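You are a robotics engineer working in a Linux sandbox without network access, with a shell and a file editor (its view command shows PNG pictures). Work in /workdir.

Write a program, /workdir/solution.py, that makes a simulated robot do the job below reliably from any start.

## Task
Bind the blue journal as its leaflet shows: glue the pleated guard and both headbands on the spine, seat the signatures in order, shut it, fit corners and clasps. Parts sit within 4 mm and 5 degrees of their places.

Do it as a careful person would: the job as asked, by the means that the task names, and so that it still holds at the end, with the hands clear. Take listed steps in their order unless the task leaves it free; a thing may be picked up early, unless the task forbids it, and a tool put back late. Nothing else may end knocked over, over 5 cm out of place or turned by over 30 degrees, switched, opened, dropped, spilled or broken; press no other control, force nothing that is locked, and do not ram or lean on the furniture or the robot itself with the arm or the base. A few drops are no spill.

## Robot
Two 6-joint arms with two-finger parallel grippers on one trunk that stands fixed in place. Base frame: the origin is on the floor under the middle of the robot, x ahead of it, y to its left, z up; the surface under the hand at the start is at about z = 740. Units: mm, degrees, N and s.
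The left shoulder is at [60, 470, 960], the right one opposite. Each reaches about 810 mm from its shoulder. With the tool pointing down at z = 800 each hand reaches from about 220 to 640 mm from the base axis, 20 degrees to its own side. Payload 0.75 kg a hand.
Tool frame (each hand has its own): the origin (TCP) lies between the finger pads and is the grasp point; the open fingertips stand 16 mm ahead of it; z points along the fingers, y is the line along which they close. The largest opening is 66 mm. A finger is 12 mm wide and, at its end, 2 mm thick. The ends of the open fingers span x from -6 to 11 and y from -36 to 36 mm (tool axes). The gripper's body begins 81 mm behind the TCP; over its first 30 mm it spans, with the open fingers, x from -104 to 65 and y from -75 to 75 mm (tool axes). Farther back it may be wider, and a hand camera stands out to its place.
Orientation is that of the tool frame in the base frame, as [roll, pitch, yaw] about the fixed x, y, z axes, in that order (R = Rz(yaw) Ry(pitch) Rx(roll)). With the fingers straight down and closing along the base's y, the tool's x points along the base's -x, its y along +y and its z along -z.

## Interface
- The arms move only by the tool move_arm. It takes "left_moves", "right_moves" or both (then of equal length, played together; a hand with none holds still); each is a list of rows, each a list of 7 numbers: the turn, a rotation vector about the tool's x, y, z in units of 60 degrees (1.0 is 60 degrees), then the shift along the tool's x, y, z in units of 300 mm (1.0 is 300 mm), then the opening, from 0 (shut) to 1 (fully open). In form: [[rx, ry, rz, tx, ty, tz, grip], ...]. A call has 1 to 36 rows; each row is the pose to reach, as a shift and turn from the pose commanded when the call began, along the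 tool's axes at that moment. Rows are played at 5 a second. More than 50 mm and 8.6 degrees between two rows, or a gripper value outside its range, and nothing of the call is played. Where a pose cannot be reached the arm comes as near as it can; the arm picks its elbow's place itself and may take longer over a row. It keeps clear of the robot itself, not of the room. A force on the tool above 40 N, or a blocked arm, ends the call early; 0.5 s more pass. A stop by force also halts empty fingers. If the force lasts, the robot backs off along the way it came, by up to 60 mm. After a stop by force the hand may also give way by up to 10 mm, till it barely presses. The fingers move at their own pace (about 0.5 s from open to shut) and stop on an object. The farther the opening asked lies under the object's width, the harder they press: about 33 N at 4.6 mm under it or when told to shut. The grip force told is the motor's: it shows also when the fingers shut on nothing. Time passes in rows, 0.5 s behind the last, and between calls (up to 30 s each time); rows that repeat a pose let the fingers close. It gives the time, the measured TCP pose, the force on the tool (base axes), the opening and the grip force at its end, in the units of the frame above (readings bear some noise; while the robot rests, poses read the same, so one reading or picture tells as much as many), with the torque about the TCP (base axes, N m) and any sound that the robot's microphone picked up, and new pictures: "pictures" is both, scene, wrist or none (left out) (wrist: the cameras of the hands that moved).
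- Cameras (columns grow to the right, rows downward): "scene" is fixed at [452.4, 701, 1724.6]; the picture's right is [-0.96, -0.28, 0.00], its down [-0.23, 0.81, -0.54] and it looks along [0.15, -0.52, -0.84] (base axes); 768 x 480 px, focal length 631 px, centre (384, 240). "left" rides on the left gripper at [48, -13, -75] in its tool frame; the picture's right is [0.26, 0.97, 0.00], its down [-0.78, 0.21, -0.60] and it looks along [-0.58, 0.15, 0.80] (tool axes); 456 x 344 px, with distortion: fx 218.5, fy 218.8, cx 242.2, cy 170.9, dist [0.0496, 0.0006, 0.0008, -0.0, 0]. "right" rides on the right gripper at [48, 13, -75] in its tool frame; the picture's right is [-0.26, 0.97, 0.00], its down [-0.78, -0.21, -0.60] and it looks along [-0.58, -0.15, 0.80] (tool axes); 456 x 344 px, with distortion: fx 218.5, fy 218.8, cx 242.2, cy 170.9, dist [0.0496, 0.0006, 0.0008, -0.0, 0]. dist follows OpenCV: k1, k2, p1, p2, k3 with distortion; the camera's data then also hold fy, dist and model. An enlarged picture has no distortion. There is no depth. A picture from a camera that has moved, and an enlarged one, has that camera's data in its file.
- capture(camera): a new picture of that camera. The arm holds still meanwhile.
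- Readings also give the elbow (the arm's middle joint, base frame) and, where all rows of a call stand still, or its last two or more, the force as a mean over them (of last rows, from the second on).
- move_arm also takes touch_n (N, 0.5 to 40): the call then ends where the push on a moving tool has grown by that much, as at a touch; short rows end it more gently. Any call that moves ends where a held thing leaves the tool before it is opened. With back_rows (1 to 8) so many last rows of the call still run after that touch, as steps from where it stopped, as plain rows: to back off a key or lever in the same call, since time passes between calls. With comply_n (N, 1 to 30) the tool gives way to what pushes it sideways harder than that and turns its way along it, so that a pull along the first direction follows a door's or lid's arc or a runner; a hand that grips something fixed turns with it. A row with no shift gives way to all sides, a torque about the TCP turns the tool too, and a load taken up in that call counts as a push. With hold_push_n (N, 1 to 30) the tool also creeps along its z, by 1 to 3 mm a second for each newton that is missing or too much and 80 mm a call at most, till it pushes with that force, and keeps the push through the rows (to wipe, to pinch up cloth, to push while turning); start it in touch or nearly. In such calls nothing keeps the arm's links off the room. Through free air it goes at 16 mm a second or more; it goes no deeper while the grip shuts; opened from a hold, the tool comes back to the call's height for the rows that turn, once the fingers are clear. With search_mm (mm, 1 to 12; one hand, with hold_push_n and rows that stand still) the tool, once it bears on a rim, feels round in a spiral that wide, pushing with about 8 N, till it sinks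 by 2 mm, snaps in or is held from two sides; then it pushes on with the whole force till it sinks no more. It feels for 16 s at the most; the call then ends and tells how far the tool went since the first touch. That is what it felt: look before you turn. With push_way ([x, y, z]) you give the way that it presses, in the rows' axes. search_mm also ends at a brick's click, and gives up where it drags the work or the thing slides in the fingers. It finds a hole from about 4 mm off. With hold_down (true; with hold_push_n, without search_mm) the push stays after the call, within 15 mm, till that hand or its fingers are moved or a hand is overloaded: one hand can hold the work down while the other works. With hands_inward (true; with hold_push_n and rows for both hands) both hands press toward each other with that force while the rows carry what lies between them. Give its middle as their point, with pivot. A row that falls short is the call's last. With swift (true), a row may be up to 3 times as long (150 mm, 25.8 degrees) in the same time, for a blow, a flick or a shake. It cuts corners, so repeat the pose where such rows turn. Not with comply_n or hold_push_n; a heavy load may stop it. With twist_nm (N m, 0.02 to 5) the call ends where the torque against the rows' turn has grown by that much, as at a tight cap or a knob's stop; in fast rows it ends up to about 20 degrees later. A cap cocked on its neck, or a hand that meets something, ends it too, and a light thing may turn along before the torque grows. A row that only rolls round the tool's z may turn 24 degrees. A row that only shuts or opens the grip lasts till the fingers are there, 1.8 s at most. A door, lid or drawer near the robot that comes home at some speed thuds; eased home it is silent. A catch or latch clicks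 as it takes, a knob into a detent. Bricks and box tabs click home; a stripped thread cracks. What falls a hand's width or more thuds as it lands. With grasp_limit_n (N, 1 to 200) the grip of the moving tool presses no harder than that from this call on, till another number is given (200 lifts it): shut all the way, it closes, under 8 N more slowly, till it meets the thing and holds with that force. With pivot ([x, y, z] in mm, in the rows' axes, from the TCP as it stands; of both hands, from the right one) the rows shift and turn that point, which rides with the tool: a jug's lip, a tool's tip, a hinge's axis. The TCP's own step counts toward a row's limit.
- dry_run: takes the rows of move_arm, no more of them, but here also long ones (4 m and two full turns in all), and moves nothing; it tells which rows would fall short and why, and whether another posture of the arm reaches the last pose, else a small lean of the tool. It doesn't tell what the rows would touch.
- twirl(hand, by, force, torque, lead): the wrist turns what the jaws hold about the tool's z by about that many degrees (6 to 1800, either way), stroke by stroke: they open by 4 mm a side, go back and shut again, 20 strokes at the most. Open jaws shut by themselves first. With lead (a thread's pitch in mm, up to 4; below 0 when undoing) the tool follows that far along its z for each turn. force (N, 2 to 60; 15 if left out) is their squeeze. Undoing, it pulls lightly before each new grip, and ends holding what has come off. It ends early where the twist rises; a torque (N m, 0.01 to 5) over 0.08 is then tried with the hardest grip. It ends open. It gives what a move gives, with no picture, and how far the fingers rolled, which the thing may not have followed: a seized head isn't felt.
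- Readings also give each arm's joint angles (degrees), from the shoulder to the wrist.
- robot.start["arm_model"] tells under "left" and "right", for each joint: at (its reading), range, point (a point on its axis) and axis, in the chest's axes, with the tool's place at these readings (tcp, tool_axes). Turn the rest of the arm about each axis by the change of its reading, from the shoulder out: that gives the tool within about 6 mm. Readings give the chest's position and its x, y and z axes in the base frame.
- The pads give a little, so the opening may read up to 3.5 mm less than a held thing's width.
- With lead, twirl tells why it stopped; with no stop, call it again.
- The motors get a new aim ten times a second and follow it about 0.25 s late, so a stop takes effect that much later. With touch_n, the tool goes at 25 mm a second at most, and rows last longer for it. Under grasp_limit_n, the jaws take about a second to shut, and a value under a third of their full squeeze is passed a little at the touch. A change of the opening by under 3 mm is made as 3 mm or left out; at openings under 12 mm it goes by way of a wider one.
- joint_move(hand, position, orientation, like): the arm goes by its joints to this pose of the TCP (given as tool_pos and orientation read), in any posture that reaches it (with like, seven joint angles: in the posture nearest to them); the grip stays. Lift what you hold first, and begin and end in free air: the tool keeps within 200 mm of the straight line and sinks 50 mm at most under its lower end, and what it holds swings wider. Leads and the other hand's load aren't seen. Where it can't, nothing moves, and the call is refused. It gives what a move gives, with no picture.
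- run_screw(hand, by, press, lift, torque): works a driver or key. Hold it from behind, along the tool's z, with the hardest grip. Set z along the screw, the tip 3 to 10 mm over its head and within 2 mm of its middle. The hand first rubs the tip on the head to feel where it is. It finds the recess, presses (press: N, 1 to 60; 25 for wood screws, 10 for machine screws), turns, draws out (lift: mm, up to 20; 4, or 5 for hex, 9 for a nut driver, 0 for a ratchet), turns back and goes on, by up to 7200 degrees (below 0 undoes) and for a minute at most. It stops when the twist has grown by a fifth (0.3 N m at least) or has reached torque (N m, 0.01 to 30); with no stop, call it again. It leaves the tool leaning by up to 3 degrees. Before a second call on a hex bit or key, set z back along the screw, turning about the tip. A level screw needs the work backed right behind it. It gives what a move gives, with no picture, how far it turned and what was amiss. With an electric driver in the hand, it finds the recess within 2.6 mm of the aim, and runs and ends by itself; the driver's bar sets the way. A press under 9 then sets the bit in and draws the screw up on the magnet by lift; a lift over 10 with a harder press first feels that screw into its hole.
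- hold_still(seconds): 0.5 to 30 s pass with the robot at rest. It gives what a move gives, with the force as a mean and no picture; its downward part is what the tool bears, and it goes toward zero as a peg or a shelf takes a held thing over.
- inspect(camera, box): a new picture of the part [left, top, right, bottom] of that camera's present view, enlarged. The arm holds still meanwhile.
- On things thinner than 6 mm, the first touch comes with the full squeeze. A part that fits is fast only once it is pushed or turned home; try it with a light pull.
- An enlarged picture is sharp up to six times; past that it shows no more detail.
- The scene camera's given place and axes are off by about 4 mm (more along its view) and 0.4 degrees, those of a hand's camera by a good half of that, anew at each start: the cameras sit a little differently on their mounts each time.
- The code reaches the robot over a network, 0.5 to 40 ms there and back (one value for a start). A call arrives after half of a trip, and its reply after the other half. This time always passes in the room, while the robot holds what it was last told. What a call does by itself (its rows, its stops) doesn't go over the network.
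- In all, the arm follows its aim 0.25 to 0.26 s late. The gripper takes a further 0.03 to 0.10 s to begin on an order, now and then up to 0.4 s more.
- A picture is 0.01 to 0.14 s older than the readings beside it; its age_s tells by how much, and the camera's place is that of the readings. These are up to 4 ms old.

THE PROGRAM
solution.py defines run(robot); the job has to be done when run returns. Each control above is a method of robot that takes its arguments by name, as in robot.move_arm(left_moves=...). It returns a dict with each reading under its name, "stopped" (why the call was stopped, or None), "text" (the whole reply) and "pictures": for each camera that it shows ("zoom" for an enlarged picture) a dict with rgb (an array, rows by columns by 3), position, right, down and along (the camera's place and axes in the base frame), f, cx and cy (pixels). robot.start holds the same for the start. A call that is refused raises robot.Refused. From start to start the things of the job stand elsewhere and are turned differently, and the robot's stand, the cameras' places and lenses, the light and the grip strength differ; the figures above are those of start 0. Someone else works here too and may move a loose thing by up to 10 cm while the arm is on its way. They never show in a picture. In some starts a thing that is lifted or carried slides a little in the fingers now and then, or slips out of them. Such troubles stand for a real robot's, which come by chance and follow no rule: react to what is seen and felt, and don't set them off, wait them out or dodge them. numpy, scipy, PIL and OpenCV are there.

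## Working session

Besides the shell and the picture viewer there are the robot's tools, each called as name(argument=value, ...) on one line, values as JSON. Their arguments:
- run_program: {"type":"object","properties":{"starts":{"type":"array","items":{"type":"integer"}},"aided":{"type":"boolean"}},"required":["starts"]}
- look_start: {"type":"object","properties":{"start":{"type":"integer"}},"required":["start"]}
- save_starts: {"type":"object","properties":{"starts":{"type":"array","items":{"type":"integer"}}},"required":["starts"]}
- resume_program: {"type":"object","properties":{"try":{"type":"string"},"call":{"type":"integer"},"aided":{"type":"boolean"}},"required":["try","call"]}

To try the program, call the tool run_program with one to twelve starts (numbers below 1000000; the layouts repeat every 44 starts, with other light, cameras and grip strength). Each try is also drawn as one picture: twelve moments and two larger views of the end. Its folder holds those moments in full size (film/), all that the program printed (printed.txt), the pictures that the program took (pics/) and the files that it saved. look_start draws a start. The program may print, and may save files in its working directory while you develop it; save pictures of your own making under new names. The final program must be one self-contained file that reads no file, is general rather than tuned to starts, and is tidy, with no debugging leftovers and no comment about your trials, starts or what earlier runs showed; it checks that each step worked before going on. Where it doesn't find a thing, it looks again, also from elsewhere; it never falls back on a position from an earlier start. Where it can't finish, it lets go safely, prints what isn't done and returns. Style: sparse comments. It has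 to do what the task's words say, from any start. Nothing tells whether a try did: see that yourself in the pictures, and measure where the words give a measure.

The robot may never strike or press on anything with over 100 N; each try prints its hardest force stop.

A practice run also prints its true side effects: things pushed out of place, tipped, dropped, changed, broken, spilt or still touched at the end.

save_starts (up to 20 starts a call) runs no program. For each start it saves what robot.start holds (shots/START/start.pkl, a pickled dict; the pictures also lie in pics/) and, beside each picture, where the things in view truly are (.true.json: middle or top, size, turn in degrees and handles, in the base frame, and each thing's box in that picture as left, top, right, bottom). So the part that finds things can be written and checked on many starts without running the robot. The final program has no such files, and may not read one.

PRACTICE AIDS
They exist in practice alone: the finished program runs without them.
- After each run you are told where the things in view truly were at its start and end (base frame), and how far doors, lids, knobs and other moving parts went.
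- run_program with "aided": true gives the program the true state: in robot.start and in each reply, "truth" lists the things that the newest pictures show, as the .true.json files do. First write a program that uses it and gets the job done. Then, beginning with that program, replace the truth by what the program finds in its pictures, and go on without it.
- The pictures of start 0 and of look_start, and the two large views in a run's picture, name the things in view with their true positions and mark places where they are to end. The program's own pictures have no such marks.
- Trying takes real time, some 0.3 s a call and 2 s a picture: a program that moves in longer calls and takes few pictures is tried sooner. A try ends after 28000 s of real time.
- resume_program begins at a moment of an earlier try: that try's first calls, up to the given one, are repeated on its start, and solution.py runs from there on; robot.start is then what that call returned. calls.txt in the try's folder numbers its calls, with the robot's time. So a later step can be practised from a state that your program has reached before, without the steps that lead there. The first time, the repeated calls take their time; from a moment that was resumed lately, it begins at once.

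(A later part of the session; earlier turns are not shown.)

View /workdir/v/m.png

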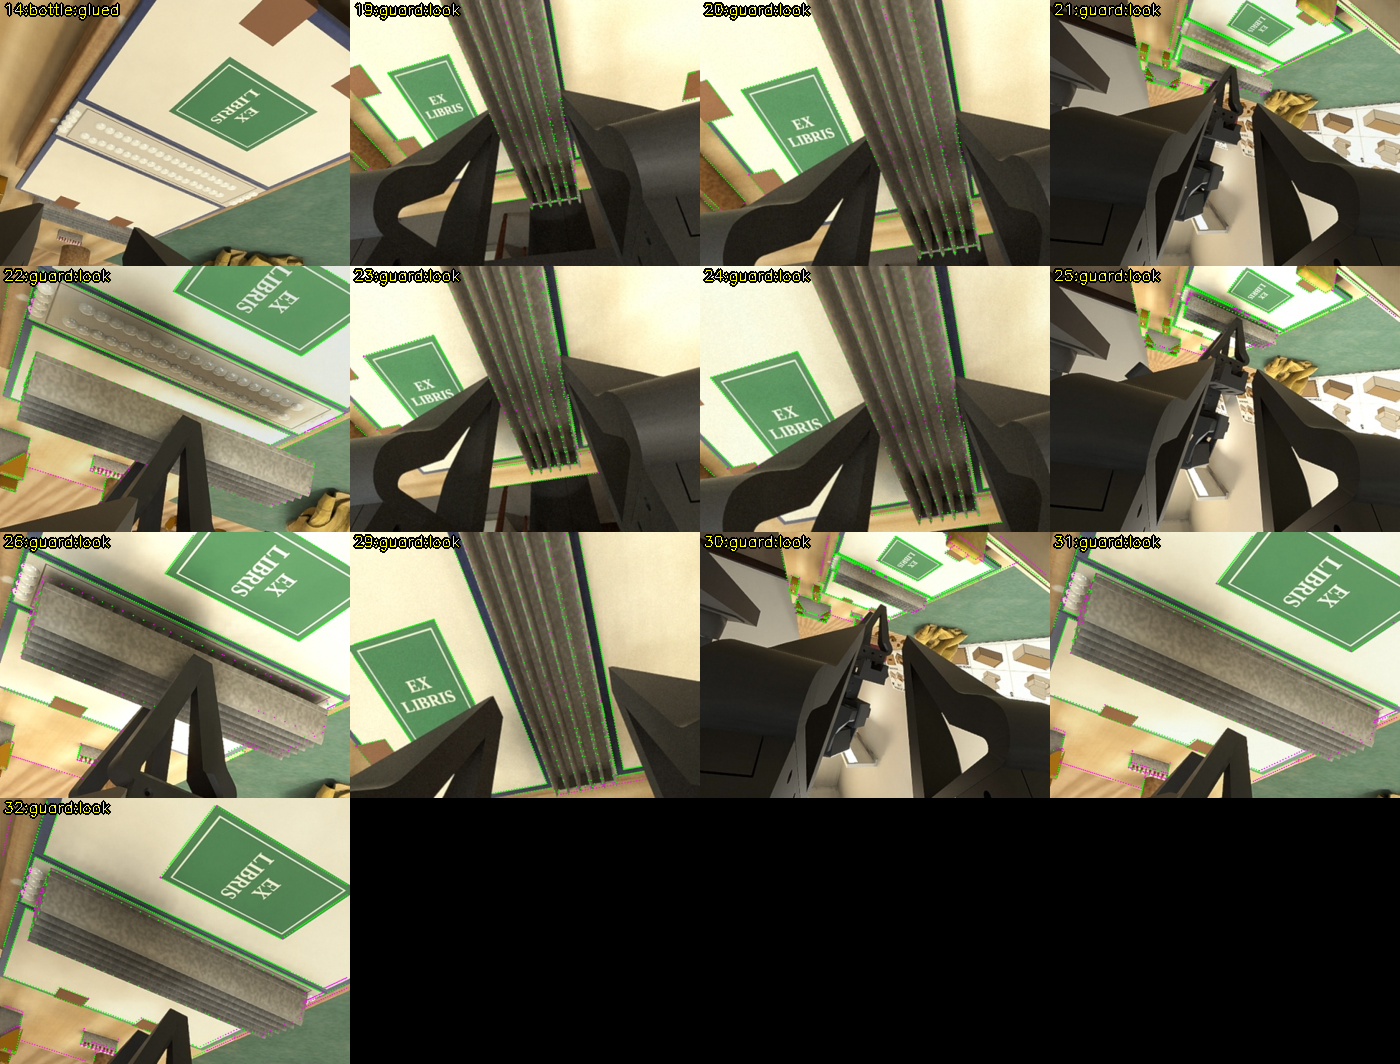

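```bash
cd /workdir && wc -l src/*.py dbg.py e.py && cat src/a_geom.py src/b_fit.py
```

```text
   75 src/a_geom.py
  377 src/b_fit.py
   79 src/c_models.py
   41 src/d_kin.py
  259 src/e_hand.py
  173 src/f_bench.py
  157 src/g_grasp.py
   97 dbg.py
   26 e.py
 1284 total
from collections import namedtuple
from itertools import product

import cv2
import numpy as np
from scipy.spatial import ConvexHull
from scipy.spatial.transform import Rotation

X, Y, Z = np.eye(3)
DOWN = np.diag([-1.0, 1.0, -1.0])


def rot(v):
    return cv2.Rodrigues(np.radians(np.asarray(v, float)))[0]


def rotvec(R):
    return Rotation.from_matrix(R).as_rotvec(degrees=True)


def pose(p=(0, 0, 0), R=None):
    T = np.eye(4)
    T[:3, 3] = p
    if R is not None:
        T[:3, :3] = R
    return T


def inv(T):
    return pose(-T[:3, :3].T @ T[:3, 3], T[:3, :3].T)


def apply(T, p):
    return np.asarray(p, float) @ T[:3, :3].T + T[:3, 3]


def unit(v):
    return v / (np.linalg.norm(v, axis=-1, keepdims=True) + 1e-12)


def nudge(T, d):
    """T shifted by d[:3] (mm) and turned about its own origin by d[3:] (degrees), both in base axes."""
    return pose(T[:3, 3] + d[:3], rot(d[3:]) @ T[:3, :3])


def gap_between(A, B):
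    """The nudge that takes B to A."""
    return np.r_[A[:3, 3] - B[:3, 3], rotvec(A[:3, :3] @ B[:3, :3].T)]


def heading(T):
    return np.degrees(np.arctan2(T[1, 0] - T[0, 1], T[0, 0] + T[1, 1]))


def spread(mm, deg):
    return np.diag(np.r_[np.broadcast_to(mm, 3), np.broadcast_to(deg, 3)].astype(float) ** 2)


def turned(cov, R):
    both = np.kron(np.eye(2), R)
    return both @ cov @ both.T


def lever(r):
    """How points at r from an origin move with a nudge."""
    r = np.radians(np.asarray(r, float))
    J = np.zeros(r.shape[:-1] + (3, 6))
    J[..., :3] = np.eye(3)
    J[..., 3], J[..., 4], J[..., 5] = np.cross(X, r), np.cross(Y, r), np.cross(Z, r)
    return J


def carry(r):
    """How a nudge of one frame shows in a frame fixed to it at r."""
    return np.vstack([lever(r), np.eye(6)[3:]])


# ---------------------------------------------------------------- matching models to pictures

COLOUR = dict(cream=(232, 210, 180), lining=(215, 195, 170), navy=(58, 56, 95), brown=(140, 85, 58),
              green=(70, 125, 75), wood=(205, 160, 105), block=(190, 135, 85), mat=(85, 110, 85),
              grey=(115, 105, 95), steel=(135, 125, 115), brass=(205, 150, 35), black=(28, 25, 22),
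              paper=(190, 165, 125), stripe=(200, 125, 115), cloth=(165, 145, 125), white=(225, 215, 205),
              cork=(165, 110, 65), red=(165, 45, 45), yellow=(195, 160, 45), blue=(45, 85, 150),
              purple=(90, 50, 130), ink=(120, 105, 90))
STUFF = list(COLOUR)
TONE = np.array([[1 / 3, 1 / 3, 1 / 3], [0.6, 0.6, -1.2], [1.3, -1.3, 0]], np.float32)


def tone(rgb):
    """Log brightness, yellowness and redness."""
    return np.log(np.asarray(rgb, np.float32) + 14) @ TONE.T


STUFF_TONE = tone(list(COLOUR.values()))


class Shape:
    """A union of convex solids, each given as (points, stuff[, weight of its edges])."""

    def __init__(self, solids, step=0.5):
        planes, pts, dirs, order, weight, probes = [], [], [], [], [], []
        for solid in solids:
            corners, w = np.asarray(solid[0], float), solid[2] if len(solid) > 2 else 1.0
            hull = ConvexHull(corners)
            eq = hull.equations
            planes.append(eq[np.unique(eq.round(3) + 0.0, axis=0, return_index=True)[1]])
            for i, (tri, beside) in enumerate(zip(hull.simplices, hull.neighbors)):
                for k, j in enumerate(beside):
                    if j > i and eq[i, :3] @ eq[j, :3] < 0.999:
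                        a, b = corners[np.delete(tri, k)]
                        length = np.linalg.norm(b - a)
                        probes.append(np.linspace(a, b, int(length / 2.5) + 2))
                        n = max(int(length / step), 1) if w else 0
                        pts.append(a + np.outer((np.arange(n) + 0.5) / max(n, 1), b - a))
                        dirs.append(np.tile((b - a) / max(n, 1), (n, 1)))
                        order.append(np.arange(n) - n // 2)
                        weight.append(np.full(n, w))
        most = max(map(len, planes))
        self.planes = np.array([np.vstack([p] + [p[:1]] * (most - len(p))) for p in planes], np.float32)
        self.stuff = np.array([STUFF.index(s[1]) for s in solids])
        self.corners = np.vstack([s[0] for s in solids])
        self.low, self.high = self.corners.min(0), self.corners.max(0)
        self.boxes = np.array([(np.min(s[0], 0), np.max(s[0], 0)) for s in solids])
        self.pts, self.dirs, self.order, self.weight, self.probes = map(np.concatenate, (pts, dirs, order, weight, probes))
        self.middle, self.radius = (self.low + self.high) / 2, np.linalg.norm(self.high - self.low) / 2

    def distance(self, p, most):
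        """How near the nearest of the points comes, up to most; below 0 it is inside."""
        p = p[((p > self.low - most) & (p < self.high + most)).all(1)]
        for planes, (low, high) in zip(self.planes, self.boxes) if len(p) else ():
            outside = np.maximum(low - p, p - high)
            near = outside.max(1) < most
            if near.any():
                d = (p[near] @ planes[:, :3].T + planes[:, 3]).max(1)
                most = min(most, np.where(d > 0, np.maximum(d, np.linalg.norm(outside[near].clip(0), axis=1)), d).min())
        return most

    def cast(self, eye, rays):
        """Distance, normal and stuff of the first hit of each ray."""
        depth, normal, stuff = np.full(len(rays), np.inf), np.zeros((len(rays), 3)), np.full(len(rays), -1)
        safe = np.where(np.abs(rays) < 1e-9, 1e-9, rays)
        a, b = (self.low - 0.1 - eye) / safe, (self.high + 0.1 - eye) / safe
        near = np.flatnonzero(np.maximum(a, b).min(1) > np.maximum(np.minimum(a, b).max(1), 0))
        if len(near):
            faces = self.planes.transpose(1, 0, 2)
            slope = faces[..., :3] @ rays[near].T.astype(np.float32) + np.float32(1e-12)
            t = -(faces[..., :3] @ eye + faces[..., 3]).astype(np.float32)[..., None] / slope
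            entry = np.where(slope < 0, t, -np.inf)
            first = entry.max(0)
            first[(first > np.where(slope > 0, t, np.inf).min(0)) | (first < 0)] = np.inf
            k, i = first.argmin(0), np.arange(len(near))
            depth[near], stuff[near] = first[k, i], self.stuff[k]
            normal[near] = self.planes[k, entry[:, k, i].argmax(0), :3]
        return depth, normal, stuff


class Frame:
    """Something with a pose: its own, or one relative to a parent."""

    def __init__(self, T=None, parent=None):
        self.parent, self.local = parent, np.eye(4)
        if T is not None:
            self.T = T

    @property
    def T(self):
        return self.local if self.parent is None else self.parent.T @ self.local

    @T.setter
    def T(self, T):
        self.local = T if self.parent is None else inv(self.parent.T) @ T

    @property
    def p(self):
        return self.T[:3, 3]

    @property
    def R(self):
        return self.T[:3, :3]

    def attach(self, parent):
        T = self.T
        self.parent = parent
        self.T = T

    def rides(self, other):
        return self is other or (self.parent is not None and self.parent.rides(other))


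class Body(Frame):
    def __init__(self, name, shape, T=None, parent=None):
        super().__init__(T, parent)
        self.name, self.shape = name, shape
        # How unsure its pose is, in the parent's axes, and how much that grows from one look to the next.
        self.cov = self.play = None

    @property
    def corners(self):
        return apply(self.T, self.shape.corners)

    @property
    def middle(self):
        return apply(self.T, self.shape.middle)


def clearance(these, those, most=25.0):
    """The least distance between two lists of (shape, pose), up to most."""
    for a, A in these:
        back = inv(A)
        for b, B in those:
            D = back @ B
            centre = apply(D, b.middle)
            if np.linalg.norm(np.maximum(a.low - centre, centre - a.high).clip(0)) < b.radius + most:
                most = b.distance(apply(inv(D), a.probes), most)
                most = a.distance(apply(D, b.probes), most) if b is not TABLE else most
            if most < -1:
                return most
    return most


class View:
    """A picture without distortion, taken from a camera frame."""

    def __init__(self, picture, camera):
        self.camera, self.f = camera, picture['f']
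        self.centre = np.array([picture['cx'], picture['cy']]) - 0.5
        self.rgb = np.ascontiguousarray(picture['rgb'])
        self.size = np.array(self.rgb.shape[1::-1])
        self.smooth = cv2.GaussianBlur(self.rgb.astype(np.float32), (0, 0), 0.8)
        self.maps = {}

    def project(self, p):
        v = apply(inv(self.camera.T), p)
        return self.centre + self.f * v[..., :2] / np.maximum(v[..., 2:], 1e-3), v[..., 2]

    def rays(self, uv):
        xy = (np.asarray(uv, float) - self.centre) / self.f
        return unit(np.concatenate([xy, np.ones_like(xy[..., :1])], -1)) @ self.camera.R.T

    def on_plane(self, uv, z):
        d = self.rays(uv)
        return self.camera.p + d * (z - self.camera.p[2]) / d[..., 2:]

    def inside(self, uv, margin=0):
        return ((uv >= margin) & (uv <= self.size - 1 - margin)).all(-1)

    def sample(self, uv):
        uv = uv.astype(np.float32)
        return cv2.remap(self.smooth, uv[..., 0], uv[..., 1], cv2.INTER_LINEAR, borderMode=cv2.BORDER_REPLICATE)

    def cast(self, bodies, uv):
        rays, n = self.rays(uv), len(uv)
        depth, normal, stuff, owner = np.full(n, np.inf), np.zeros((n, 3)), np.full(n, -1), np.full(n, -1)
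        for i, body in enumerate(bodies):
            T = body.T
            d, m, s = body.shape.cast(apply(inv(T), self.camera.p), rays @ T[:3, :3])
            hit = d < depth
            depth[hit], normal[hit], stuff[hit], owner[hit] = d[hit], m[hit] @ T[:3, :3].T, s[hit], i
        return depth, normal, stuff, owner

    def motion(self, p, body, frame):
        """How the picture of a body's points moves with a nudge of the frame."""
        sign = float(body.rides(frame)) - float(self.camera.rides(frame))
        if not sign:
            return np.zeros((len(p), 2, 6))
        R = self.camera.R
        v = (p - self.camera.p) @ R
        flow = (R.T[:2] - v[:, :2, None] / v[:, 2:, None] * R[:, 2]) * (self.f / v[:, 2, None, None])
        return sign * flow @ lever(p - frame.p)

    def response(self, direction, change, blur):
        """A half-size map of how near each pixel is to an edge of that direction and change of tone."""
        if 'slope' not in self.maps:
            small = tone(cv2.resize(self.smooth, tuple(self.size // 2), interpolation=cv2.INTER_AREA))
            self.maps['slope'] = [cv2.Scharr(small, -1, a, 1 - a, scale=1 / 16) for a in (1, 0)]
        key = (direction, change)
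        if key not in self.maps:
            gx, gy = self.maps['slope']
            c, s = np.float32(np.cos(direction * np.pi / 8)), np.float32(np.sin(direction * np.pi / 8))
            self.maps[key] = edge_score(c * gx + s * gy, c * gy - s * gx, unit(np.float32(change)) * 0.9)
        if key + (blur,) not in self.maps:
            wide = cv2.dilate(self.maps[key], np.ones((2 * (blur // 2) + 1,) * 2, np.uint8))
            self.maps[key + (blur,)] = cv2.GaussianBlur(wide, (0, 0), 0.4 + blur / 2)
        return self.maps[key + (blur,)]


def edge_score(across, along, change):
    """0 to 1 for gradients of tone; change is the expected direction, as long as it is certain."""
    a2, b2 = np.einsum('...i,...i', across, across), np.einsum('...i,...i', along, along)
    a = np.sqrt(a2) + 1e-6
    sure = np.sqrt(np.einsum('...i,...i', change, change)) + 1e-6
    agree = np.clip(np.einsum('...i,...i', across, change) / (a * sure) * 1.2 + 0.25, 0, 1)
    return (a2 / (a2 + 0.015) * (a2 / (a2 + 2 * b2 + 1e-6)) * (1 - sure + sure * agree)).astype(np.float32)


class Edges:
    """Points on the edges of a body that a view should show."""

    def __init__(self, view, body, world, most=260, margin=4):
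        self.view, self.body = view, body
        shape, T = body.shape, body.T
        p = apply(T, shape.pts)
        uv, z = view.project(p)
        i = np.flatnonzero((z > 20) & view.inside(uv, margin))
        step = view.project(p[i] + shape.dirs[i] @ T[:3, :3].T)[0] - uv[i]
        length = np.linalg.norm(step, axis=1) + 1e-6
        self.spacing = max(3.0, length.sum() / (4 * most))
        keep = shape.order[i] % np.maximum(np.round(self.spacing / length), 1) == 0
        i, normal = i[keep], unit(step[keep])[:, ::-1] * [1, -1]
        far = np.linalg.norm(p[i] - view.camera.p, axis=1)
        keep = view.cast([body], uv[i])[0] > far - 0.25
        i, normal, far = i[keep], normal[keep], far[keep]
        bodies = [body] + [b for b in world if b is not body]
        hits = view.cast(bodies, np.vstack([uv[i] - 1.3 * normal, uv[i] + 1.3 * normal]))
        depth, faces, stuff, owner = (a.reshape((2, len(i)) + a.shape[1:]) for a in hits)
        depth = np.minimum(depth, 1e4)
        crease = np.einsum('ij,ij->i', faces[0], faces[1]) < 0.8
        jump = np.abs(depth[0] - depth[1]) > 3 + 12 * far / view.f
        differs = stuff[0] != stuff[1]
        hidden = ((owner > 0) & (depth < far - 0.5 - 3 * far / view.f)).any(0)
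        keep = (crease | jump | differs) & ~hidden & (owner == 0).any(0)
        tones = STUFF_TONE[stuff] + np.log(0.62 + 0.38 * np.maximum(faces[..., 2], -0.3))[..., None] * X
        change = np.where((stuff >= 0).all(0)[:, None], tones[1] - tones[0], 0)
        change[(stuff == STUFF.index('brass')).any(0) & (stuff != STUFF.index('black')).all(0), 0] *= 0.2
        black = stuff == STUFF.index('black')
        change[black[0] ^ black[1]] = np.where(black[0], 2.0, -2.0)[black[0] ^ black[1], None] * X
        size = np.linalg.norm(change, axis=1, keepdims=True)
        keep &= ~black.all(0)
        i = i[keep]
        self.local, self.normal = shape.pts[i], normal[keep]
        self.change = (unit(change) * np.clip((size - 0.3) / 0.4, 0, 0.95))[keep].astype(np.float32)
        self.weight = shape.weight[i] * np.where(differs, 1, 0.5)[keep]
        self.n = len(i)

    def points(self):
        return apply(self.body.T, self.local)

    def measure(self, reach):
        """Finds the likeliest edges along each normal."""
        view, t = self.view, np.arange(-reach - 2, reach + 3)
        self.uv = view.project(self.points())[0]
        line = self.uv[:, None] + t[:, None] * self.normal[:, None]
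        side = 1.5 * (self.normal[:, ::-1] * [1, -1])[:, None]
        a, mid, b = (view.sample(line + k * side) for k in (-1, 0, 1))
        rgb = (a + mid + b) / 3
        across = (rgb[:, 2:] - rgb[:, :-2]) / (rgb[:, 1:-1] + 14) @ TONE.T
        along = ((b - a) / (rgb + 14))[:, 1:-1] @ TONE.T / 1.5
        score = edge_score(1.6 * across, 1.6 * along, self.change[:, None]) * view.inside(line[:, 1:-1], 1)
        level = cv2.blur(rgb, (7, 1))[:, 1:-1]
        steep = np.linalg.norm((rgb[:, 2:] - rgb[:, :-2]) / (level.mean(-1, keepdims=True) + 200) @ TONE.T, axis=-1)
        lo, top, hi = steep[:, :-2], steep[:, 1:-1], steep[:, 2:]
        score = np.where((top >= lo) & (top > hi), score[:, 1:-1], 0)
        place = t[2:-2] + np.clip(0.5 * (hi - lo) / np.maximum(2 * top - lo - hi, 1e-9), -0.5, 0.5)
        best = np.argsort(-score, 1)[:, :6]
        self.place, self.score = np.take_along_axis(place, best, 1), np.take_along_axis(score, best, 1)

    def match(self, width):
        """Offsets to the measured edges and how far each is to be trusted."""
        moved = np.einsum('ij,ij->i', self.view.project(self.points())[0] - self.uv, self.normal)
        off = self.place - moved[:, None]
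        w = self.score ** 2 * np.exp(-0.5 * (off / width) ** 2)
        total = w.sum(1)
        return (w * off).sum(1) / (total + 1e-9), total / (total + 0.08)


def outline(views, bodies, world, most=260, margin=4):
    found = (Edges(v, b, world, most, margin) for v in views for b in bodies)
    return [e for e in found if e.n > 2]


def search(views, bodies, world, frame, cov, tries=1500, rounds=4):
    """Moves the frame, within cov, to where the edges of the bodies lie on edges in the views."""
    rng = np.random.default_rng(0)
    parts = []
    for e in outline(views, bodies, world, 130):
        p = e.points()
        J = e.view.motion(p, e.body, frame)
        if J.any():
            turn = np.round(np.arctan2(e.normal[:, 1], e.normal[:, 0]) * 8 / np.pi).astype(int) % 16
            sure = np.linalg.norm(e.change, axis=1, keepdims=True) > 0.45
            change = (np.round(1.2 * unit(e.change)) * sure * np.where(turn < 8, 1, -1)[:, None]).astype(int)
            kinds, kind = np.unique(np.c_[turn % 8, change], axis=0, return_inverse=True)
            parts.append((e, e.view.project(p)[0] / 2, J / 2, kinds, kind.ravel()))
    if not parts:
        return 0.0
    total = sum(part[0].weight.sum() for part in parts)
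    precision = np.linalg.inv(cov + 1e-9 * np.eye(6))
    root = np.linalg.cholesky(cov + 1e-9 * np.eye(6))
    seeds = np.zeros((1, 6))
    for k in range(rounds):
        scale = 0.42 ** k
        d = seeds[rng.integers(len(seeds), size=tries)] + scale * rng.normal(size=(tries, 6)) @ root.T
        d[:len(seeds)] = seeds
        score = np.zeros(tries)
        for e, uv, J, kinds, kind in parts:
            blur = int(np.clip(0.22 * scale * np.sqrt(((J @ root) ** 2).sum((1, 2)).mean()), 1, 6))
            maps = np.array([e.view.response(a[0], tuple(a[1:]), blur) for a in kinds])
            h, w = maps.shape[1:]
            at = (uv.reshape(-1, 1).astype(np.float32) + J.reshape(-1, 6).astype(np.float32) @ d.T.astype(np.float32))
            u, v = (at[0::2] + 0.25).astype(np.int32), (at[1::2] + 0.25).astype(np.int32)
            seen = (u >= 0) & (u < w) & (v >= 0) & (v < h)
            score += e.weight @ np.where(seen, maps.ravel()[(kind[:, None] * h + v) * w * seen + u * seen], 0.2)
        score = score / total - 0.004 * np.einsum('ij,jk,ik->i', d, precision, d)
        order = np.argsort(-score)
        seeds = d[order[:30 if k == 0 else 10]]
    frame.T = nudge(frame.T, seeds[0])
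    return score[order[0]]


def refine(views, bodies, world, priors, widths=(4, 2, 1.2), noise=0.7):
    """Fits the frames in priors {frame: (pose, covariance)}; gives their covariances and each body's share of found edges."""
    frames = list(priors)
    means = [T if f.parent is None else inv(f.parent.T) @ T for f, (T, _) in priors.items()]
    base = np.zeros((6 * len(frames),) * 2)
    for k, f in enumerate(frames):
        base[6 * k:6 * k + 6, 6 * k:6 * k + 6] = np.linalg.inv(priors[f][1] + 1e-8 * np.eye(6))
    info, edges = base, []
    for stage, width in enumerate(widths):
        if stage != 1 or width > 2.5:
            edges = outline(views, bodies, world)
            for e in edges:
                e.measure(int(2.5 * width + 3))
        for _ in range(4):
            pull = [gap_between(T if f.parent is None else f.parent.T @ T, f.T) for f, T in zip(frames, means)]
            info, push = base.copy(), base @ np.concatenate(pull)
            for e in edges:
                off, trust = e.match(width)
                p = e.points()
                J = np.hstack([np.einsum('ij,ijk->ik', e.normal, e.view.motion(p, e.body, f)) for f in frames])
                w = trust * e.weight * min(e.spacing / 25, 1) / max(noise, width / 2) ** 2
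                info += J.T @ (J * w[:, None])
                push += J.T @ (w * off)
            step = np.linalg.solve(info, push).reshape(-1, 6)
            for f, d in zip(frames, step):
                f.T = nudge(f.T, d)
    cov = np.linalg.inv(info)
    return Fit({f: cov[6 * k:6 * k + 6, 6 * k:6 * k + 6] for k, f in enumerate(frames)}, edges)


class Fit:
    def __init__(self, cov, edges):
        self.cov, self.edges = cov, edges

    def share(self, bodies=None, view=None):
        """The part of the expected edges that was found, and their length in pixels."""
        got = total = 0.0
        for e in self.edges:
            if (bodies is None or e.body in bodies) and view in (None, e.view):
                got += (e.weight * e.match(1.0)[1]).sum() * e.spacing
                total += e.weight.sum() * e.spacing
        return got / (total + 1e-9), total
```

```bash
cd /workdir && cat src/c_models.py src/d_kin.py
```

```text
# ---------------------------------------------------------------- the parts (mm)

def box(x, y, z):
    return np.array([(a, b, c) for a in span(x) for b in span(y) for c in span(z)], float)


def span(a):
    return (-a, a) if np.isscalar(a) else a


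def prism(profile, axis, ends):
    return np.array([np.insert(np.array(p, float), axis, e) for p in profile for e in span(ends)])


def drum(radii, heights, centre=(0, 0)):
    turn = np.arange(20) * np.pi / 10
    return np.array([(centre[0] + r * np.cos(a), centre[1] + r * np.sin(a), z)
                     for r, z in zip(np.broadcast_to(radii, len(heights)), heights) for a in turn])


def cover_shape(label):
    """The hinge is the x axis; the open cover lies along +y with its inner face at z = 0."""
    solids = [(box(85, (0, 112), (-4, 0)), 'navy'), (box(80.3, (3, 107.5), (0, 0.1)), 'cream')]
    solids += [(box((x - 11, x + 11), (90.5, 112.3), (-4.3, 0.3)), 'brown') for x in (-32, 32)]
    if label:
        solids.append((box(33.2, (25.1, 75), (0.1, 0.2)), 'green', 0.5))
    return Shape(solids, 1)


def signature_shape(colour):
    tab = TAB[colour]
    return Shape([(prism([(-1, 0), (1, 0), (1.85, 3), (1.85, 90), (-1.85, 90), (-1.85, 3)], 0, 73), 'paper'),
                  (box((tab - 10, tab + 10), 2.4, (81, 105)), colour, 2)])


def palm_shape(side):
    """The gripper's body, its two cameras and the wrist."""
    sizes = [((-26, 24), 75, (-105, -81)), ((-36, 24), 30, (-160, -100)), ((-104, -30), 26, (-140, -88)),
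             ((24, 65), (-1 * side, -25 * side), (-100, -72)), (26, 30, (-230, -150))]
    return Shape([(box(*size), 'black', 0) for size in sizes])


# The binding board's origin is the top of the spine where the case lies in the middle of its block.
LEVEL, DECK, MAT = 774.0, -26.0, -34.0
RACK, STANDS, HOLDER = (198, 236, 274, 312, 350), (-285, -345), (65, -335)
ORDER = ('red', 'yellow', 'green', 'blue', 'purple')
TAB = {colour: 24 * (k - 2) for k, colour in enumerate(ORDER)}
PITCH = 7.2

TABLE = Shape([(box((-400, 600), 900, (MAT - 30, MAT)), 'mat', 0)])
BOARD = Shape([(box((-162, 122), 390, (-32, DECK)), 'wood', 0.5), (box(95, 100, (DECK, -4)), 'block', 0.5),
               (drum(24, (DECK, 20), HOLDER), 'cork', 0.5)]
              + [(box((-60, 40), (y + 3 * w, y + 9 * w), (DECK, -4.5)), 'cork', 0.3) for y in RACK for w in (1, -1)]
              + [(box((-140, -50), (y - 2, y + 2), (DECK, 14)), 'steel') for y in STANDS], 1)
SPINE = Shape([(box(85, 23, (-4, 0)), 'navy'), (box(83.4, 21.1, (0, 0.1)), 'lining')], 1)
FRONT, BACK = cover_shape(True), cover_shape(False)
SIGNATURES = {colour: signature_shape(colour) for colour in ORDER}
GUARD = Shape([(box(75.5, 18.7, (0, 2)), 'grey')] + [(box((73.7 * w, 75.5 * w), 18.7, (0, 15)), 'grey') for w in (1, -1)]
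              + [(prism([(y - 0.7, 0), (y + 0.7, 0), (y + 0.7, 15.2), (y, 19.2), (y - 0.7, 15.2)], 0, 75.5), 'grey')
                 for y in PITCH * (np.arange(6) - 2.5)])
BAND = Shape([(box(4, 18, (0, 12)), 'cloth'),
              (prism([(4 * np.cos(a), 12 + 4 * np.sin(a)) for a in np.radians(np.arange(0, 181, 30))], 1, 18), 'stripe')])
CLASP = Shape([(box(7.9, 28.9, (0, 1.4)), 'brass'), (drum((4.5, 4.5, 2.7), (1.4, 2.4, 4.4)), 'brass', 0)]
              + [(prism(np.array(leg) * [w, 1], 0, 7.9), 'brass') for w in (1, -1)
                 for leg in ([(28.9, 0), (27.5, 0), (27.5, -14.9), (28.9, -14.9)],
                             [(28.9, -14.9), (27.5, -14.9), (29.1, -19.3), (29.9, -19.3)])])
CORNER = Shape([(box((-24, 1.6), 3.42, (0, 1.2)), 'brass'), (box((0, 1.6), 3.42, (-24, 0)), 'brass')]
               + [(np.array([(x, w * (y - t), z) for t in (0, 1) for x, y, z in
                             ((0, 3.42, 0), (-24, 3.42, 0), (-22, 3.6, -4), (-2, 4.5, -24), (-0.5, 4.5, -24))]), 'brass')
                  for w in (1, -1)])
BOTTLE = Shape([(drum((10, 17, 17), (31, 37, 105)), 'white'), (drum(9.5, (17, 31)), 'green'), (drum((1.3, 3.7), (0, 17)), 'green')])

BLADE = np.array([(8.7, -0.1, 16), (-1, -0.1, 16), (8.7, 2.15, 16), (-1, 2.15, 16), (18, 4.5, -30), (18, 22.3, -30),
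                  (-26.6, 7.05, -55), (-26.6, 22, -55)])
HEEL = np.array([(x, y, z) for x, z in ((16, -30), (27.5, -46), (27.5, -53), (20, -59), (20, -81), (-24, -81), (-24, -52))
                 for y in (1.6 - z / 10, 26)])
FINGERS = [Shape([(BLADE * [1, way, 1], 'black'), (HEEL * [1, way, 1], 'black', 0)]) for way in (1, -1)]


# ---------------------------------------------------------------- arm kinematics

UPPER, CRANK, FORE, REACH = 305.8, 11.22, 300.0, 199.7
SIDE = {'left': 1, 'right': -1}


def shoulder(side):
    return np.array([60.0, 470.0 * side, 960.0])


def forward(side, q):
    """The tool's pose, and its nudge per degree of each of the six joints."""
    s = shoulder(side)
    waist = rot(-side * q[0] * Z)
    elbow = s + waist @ rot((q[1] + CRANK) * Y)[:, 2] * UPPER
    fore = waist @ rot((q[1] + q[2]) * Y)
    wrist = elbow + fore[:, 2] * FORE
    rolled = fore @ rot(-side * q[3] * Z)
    R = rolled @ rot(q[4] * Y) @ rot(-side * q[5] * Z)
    p = wrist + R[:, 2] * REACH
    axes = np.array([-side * Z, waist[:, 1], waist[:, 1], -side * fore[:, 2], rolled[:, 1], -side * R[:, 2]])
    arms = np.radians(p - np.array([s, s, elbow, wrist, wrist, wrist]))
    return pose(p, R), np.c_[np.cross(axes, arms), axes].T


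def stretch(side, T):
    return np.linalg.norm(T[:3, 3] - T[:3, 2] * REACH - shoulder(side))


def inverse(side, T):
    d = T[:3, 3] - T[:3, 2] * REACH - shoulder(side)
    r = min(np.linalg.norm(d), UPPER + FORE - 0.01)
    around, fall = np.degrees([np.arctan2(d[1], d[0]), np.arccos(d[2] / np.linalg.norm(d))])
    a, b = np.degrees(np.arccos([(UPPER ** 2 + r * r - FORE ** 2) / (2 * UPPER * r),
                                 (FORE ** 2 + r * r - UPPER ** 2) / (2 * FORE * r)]))
    M = (rot(around * Z) @ rot((fall + b) * Y)).T @ T[:3, :3]
    roll, bend, spin = np.degrees([np.arctan2(M[1, 2], M[0, 2]), np.arccos(np.clip(M[2, 2], -1, 1)),
                                   np.arctan2(M[2, 1], -M[2, 0])])
    return np.array([-side * around, fall - a - CRANK, a + b + CRANK, -side * roll, bend, -side * spin])
```

```bash
cd /workdir && cat src/e_hand.py
```

```text
# ---------------------------------------------------------------- one arm with its camera

HUB = np.array([450.0, 0.0, 800.0])
DRIFT = spread(0.8, 0.2)
SAG = np.array([0, -1.25, -0.45, 0, 0, 0])
FRICTION = np.array([0.18, 0.9, 0.25, 0.08, 0.08, 0.2])
SLACK = np.array([0.03, 0.1, 0.05, 0.05, 0.05, 0.05])
STIFFNESS = np.array([13, 81, 69, 3, 11, 3])
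PINCH = np.array([3.85, 0, 11.0])
PLAY = np.array([0.3, 0.3, 0.3, 0.4, 0.4, 0.5])
LOWEST, HIGHEST = np.array([-170, -90, 5, -165, 16, -170]), np.array([170, 68, 170, 165, 122, 170])


class Trouble(Exception):
    pass


def picture_pose(picture):
    axes = np.array([picture['right'], picture['down'], picture['along']]).T
    return pose(picture['position'], Rotation.from_matrix(axes).as_matrix())


def between(A, B, t):
    return nudge(A, t * gap_between(B, A))


class Hand:
    """Keeps the tool's true pose from the motor readings and a running calibration."""

    def __init__(self, robot, name):
        self.robot, self.name, self.side = robot, name, SIDE[name]
        self.tool = Frame()
        self.camera = Frame(parent=self.tool)
        self.fingers = [Body('finger', shape, parent=self.tool) for shape in FINGERS]
        self.palm = Body('palm', palm_shape(self.side), parent=self.tool)
        # Joint offsets, error of the base, and what neither explains.
        self.state = np.zeros(18)
        self.cov = np.zeros((18, 18))
        self.cov[:6, :6] = np.diag(np.square([2.0, 1.0, 1.0, 4.0, 2.0, 3.0]))
        self.cov[6:12, 6:12], self.cov[12:, 12:] = spread(7, 0.5), DRIFT
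        self.leads = np.array([SAG - FRICTION, SAG + FRICTION])
        self.way, self.run, self.practised = np.zeros((3, 6), int)
        self.q, self.grip, self.held, self.adrift = None, 1.0, None, True
        self.read(robot.start)
        self.camera.local = inv(self.told) @ picture_pose(robot.start['pictures'][name])
        self.goal, self.order = self.q, self.q + SAG
        self.aim = forward(self.side, self.order)[0]

    def read(self, reply):
        get = lambda key: np.array(reply[f'{self.name}_{key}'], float)
        self.reply, self.force, self.gap = reply, get('force'), float(get('finger_gap'))
        self.moment, self.squeeze = get('moment'), float(get('gripper_force'))
        self.told = pose(get('tool_pos'), Rotation.from_euler('xyz', get('orientation'), degrees=True).as_matrix())
        q = np.delete(get('joint angles'), 2)
        T, J = forward(self.side, q)
        q = q + np.linalg.solve(J.T @ J + np.eye(6), J.T @ gap_between(self.told, T))
        if self.q is not None:
            moved = np.abs(q - self.q).max()
            keep = np.exp(-moved / 25 - 0.03 * (moved > 0.08))
            self.state[12:] *= keep
            self.cov[12:] *= keep
            self.cov[:, 12:] *= keep
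            self.cov[12:, 12:] += (1 - keep ** 2) * DRIFT
        self.q = q
        self.tool.T = self.true_pose(q)
        for finger, way in zip(self.fingers, (1, -1)):
            finger.local = pose(way * self.gap / 2 * Y)

    def base(self):
        return nudge(pose(HUB), self.state[6:12]) @ pose(-HUB)

    def true_pose(self, q):
        return nudge(self.base() @ forward(self.side, q + self.state[:6])[0], self.state[12:])

    def joints_for(self, T):
        return inverse(self.side, inv(self.base()) @ nudge(T, -self.state[12:])) - self.state[:6]

    def ease(self, T):
        """How far a pose is from the ends of the arm's reach, in mm or degrees; below 0 it can't be reached."""
        q = self.joints_for(T)
        return min(598 - stretch(self.side, inv(self.base()) @ T), 2 * (q - LOWEST).min(), 2 * (HIGHEST - q).min())

    def sensitivity(self):
        return np.hstack([forward(self.side, self.q + self.state[:6])[1], carry(self.tool.p - HUB), np.eye(6)])

    def prior(self):
        H = self.sensitivity()
        return self.true_pose(self.q), H @ self.cov @ H.T

    def learn(self, T, cov):
        """Takes over a pose of the tool that was fitted from self.prior()."""
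        H, before = self.sensitivity(), self.prior()[1]
        gain = self.cov @ H.T @ np.linalg.inv(before)
        for _ in range(3):
            self.state += gain @ gap_between(T, self.true_pose(self.q))
        self.cov = self.cov - gain @ (before - cov) @ gain.T
        self.tool.T = self.true_pose(self.q)

    def solids(self, T, gap):
        """The gripper at that pose and opening, for clearance()."""
        return [(shape, T @ pose(way * gap / 2 * Y)) for shape, way in zip(FINGERS, (1, -1))] + [(self.palm.shape, T)]

    def send(self, order):
        """A joint move; it ends more exactly than rows do and makes the commanded pose a known one."""
        aim = forward(self.side, order)[0]
        angles = Rotation.from_matrix(aim[:3, :3]).as_euler('xyz', degrees=True)
        try:
            self.read(self.robot.joint_move(hand=self.name, position=aim[:3, 3].tolist(), orientation=angles.tolist(),
                                            like=np.insert(order, 2, 0).tolist()))
        except self.robot.Refused:
            return play({self: [order]})
        self.order, self.aim, self.adrift = order, aim, False
        return not self.reply['stopped']

    def orders(self, path):
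        """Commands for a path of joint angles; each joint is led by what sag and friction hold back in its direction."""
        last, orders = self.goal, []
        for q in path:
            going = np.abs(q - last) > SLACK
            way = np.where(going, q > last, self.way)
            self.run = np.where(way == self.way, self.run, 0) + np.abs(q - last) * going
            before, self.way, last = self.lead, way, np.where(going, q, last)
            if not orders:
                orders.append(self.goal + 0.15 * before + 0.85 * self.lead)
            orders.append(q + self.lead)
        self.goal = path[-1]
        return orders

    @property
    def lead(self):
        return self.leads[self.way, np.arange(6)]

    def adapt(self, gain):
        """Corrects the leads by the miss of a move that ended in free air."""
        weight = np.array([1, 1, 1, 2.5, 2.5, 2.5])
        J = forward(self.side, self.q)[1] * weight[:, None] * (self.run > 0.2)
        change = np.linalg.solve(J.T @ J + 2 * np.eye(6), J.T @ (weight * gap_between(self.meant, self.tool.T)))
        change *= gain / max(np.abs(change).max(), 1)
        self.leads += 0.35 * change
        self.leads[self.way, np.arange(6)] += 0.65 * change

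    def arc(self, A, B, speed=30):
        """Joint angles from A to B, by the joints."""
        a, b = self.joints_for(A), self.joints_for(B)
        n = int(max(np.linalg.norm(B[:3, 3] - A[:3, 3]) / speed, np.abs(b - a).max() / 6)) + 2
        t = np.linspace(0, 1, n + 1)[1:]
        return list(a + np.outer(0.5 * t + 0.5 * t * t * (3 - 2 * t), b - a))

    def straight(self, A, B, speed):
        """Joint angles from A to B, on a straight line."""
        d = gap_between(B, A)
        n = int(max(np.linalg.norm(d[:3]) / speed, np.linalg.norm(d[3:]) / 5)) + 1
        return [self.joints_for(between(A, B, (k + 1) / n)) for k in range(n)]

    @property
    def meant(self):
        """Where the last motion was meant to end."""
        return self.true_pose(self.goal)

    def follow(self, path, **options):
        return play({self: self.orders(path)}, **options)

    def line(self, T, speed=12, **options):
        return self.follow(self.straight(self.meant, T, speed), **options)

    def shift(self, d, speed=12, **options):
        return self.line(pose(d) @ self.meant, speed, **options)

    def step(self, T):
        """A short, exact move; joints that turn back take up their friction first."""
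        lead = self.lead
        ready, order = self.orders([self.joints_for(T)])
        if np.abs(self.lead - lead)[:3].max() > 0.6:
            self.send(ready)
        return self.send(order)

    def settle(self, T, run=-12 * Z, tolerance=0.6, tries=4):
        """Comes to T along the vector run; where it misses, it goes back and allows for the miss."""
        for _ in range(tries):
            goal = self.joints_for(T)
            way = goal - self.joints_for(pose(-run) @ T)
            start = goal - np.where(way > 0, 1, -1) * np.maximum(np.abs(way), PLAY)
            self.follow(list(np.linspace(self.goal, start, int(np.abs(start - self.goal).max() / 0.8) + 3)[1:]))
            self.adapt(0.2)
            self.step(T)
            self.adapt(0.9 if np.abs(goal - self.practised).max() > 3 else 0.55)
            self.practised = goal
            miss = gap_between(T, self.tool.T)
            if np.linalg.norm(np.r_[miss[:3] - 0.6 * unit(run) * (miss[:3] @ unit(run)), 0.4 * miss[3:]]) < tolerance:
                break
        return miss

    def press(self, force, at=PINCH, rows=4):
        """Pushes with about that force (base axes) at a point of the tool, by leading the soft joints."""
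        J = lever(self.tool.R @ at) @ forward(self.side, self.q)[1]
        self.goal = self.q
        return self.follow(list(self.q + np.outer(np.arange(1, rows + 1) / rows, J.T @ force / STIFFNESS)))

    def relax(self):
        """Takes the command back to where the arm stands, so that it no longer presses."""
        self.goal, self.run = self.q, np.zeros(6)
        return play({self: [self.q + self.leads.mean(0)] * 2})

    def jaws(self, gap, **options):
        self.grip = float(np.clip(gap / 66, 0, 1))
        return play({self: [self.order] * (6 if options else 3)}, **options)

    def find_mount(self):
        """Finds how the camera sits on the hand from the outline of the fingers."""
        prior = self.camera.T, spread(2.5, 0.25)
        views = [self.picture()] + [self.picture(apply(f.T, box(14, 14, (0, 16)))) for f in self.fingers]
        search(views[:1], self.fingers, self.fingers, self.camera, prior[1])
        return refine(views, self.fingers, self.fingers, {self.camera: prior}).share()[0]

    def picture(self, points=None, margin=8):
        """An enlarged view that holds the points, or the whole view."""
        given = self.robot.start['pictures'][self.name]
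        return zoomed(self.robot, self.name, given, self.camera, points, margin)


def play(orders, **options):
    """Sends joint commands {hand: list}, all of one length, as rows; False if the robot ended the call early."""
    hands = list(orders)
    poses, last = [], np.array([h.order for h in hands])
    for step in np.stack(list(orders.values()), 1):
        d = np.array([gap_between(forward(h.side, a)[0], forward(h.side, b)[0]) for h, a, b in zip(hands, step, last)])
        n = int(max(np.linalg.norm(d[:, :3], axis=1).max() / 42, np.linalg.norm(d[:, 3:], axis=1).max() / 7.5,
                    np.abs(step - last).max() / 9)) + 1
        poses += [[forward(h.side, q)[0] for h, q in zip(hands, last + (step - last) * (k + 1) / n)] for k in range(n)]
        last = step
    for part in np.array_split(np.array(poses), (len(poses) + 21) // 22):
        rows = {h.name + '_moves': [[*(rotvec(D[:3, :3]) / 60).tolist(), *(D[:3, 3] / 300).tolist(), h.grip]
                                    for D in inv(h.aim) @ part[:, k]] for k, h in enumerate(hands)}
        reply = hands[0].robot.move_arm(**rows, **options)
        cut = bool(reply['stopped']) or 'out of reach' in reply['text']
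        for k, h in enumerate(hands):
            h.read(reply)
            h.aim, h.order = part[-1, k], last[k]
            if cut:
                h.goal, h.order, h.adrift = h.q, h.q + h.lead, True
                h.aim = forward(h.side, h.order)[0]
        if cut:
            return False
    return True


def zoomed(robot, name, given, camera, points, margin):
    size = np.array(given['rgb'].shape[1::-1], float)
    middle, half = size / 2, size / 2
    if points is not None:
        v = apply(inv(camera.T), points)
        uv = np.array([given['cx'], given['cy']]) + given['f'] * v[:, :2] / np.maximum(v[:, 2:], 20)
        low, high = np.clip(uv.min(0) - margin, 0, size), np.clip(uv.max(0) + margin, 0, size)
        half = size / 2 * np.clip(((high - low) / size).max(), 1 / 6, 1)
        middle = np.clip((low + high) / 2, half, size - half)
    box_ = [int(round(a)) for a in (*(middle - half), *(middle + half))]
    return View(robot.inspect(camera=name, box=box_)['pictures']['zoom'], camera)
```

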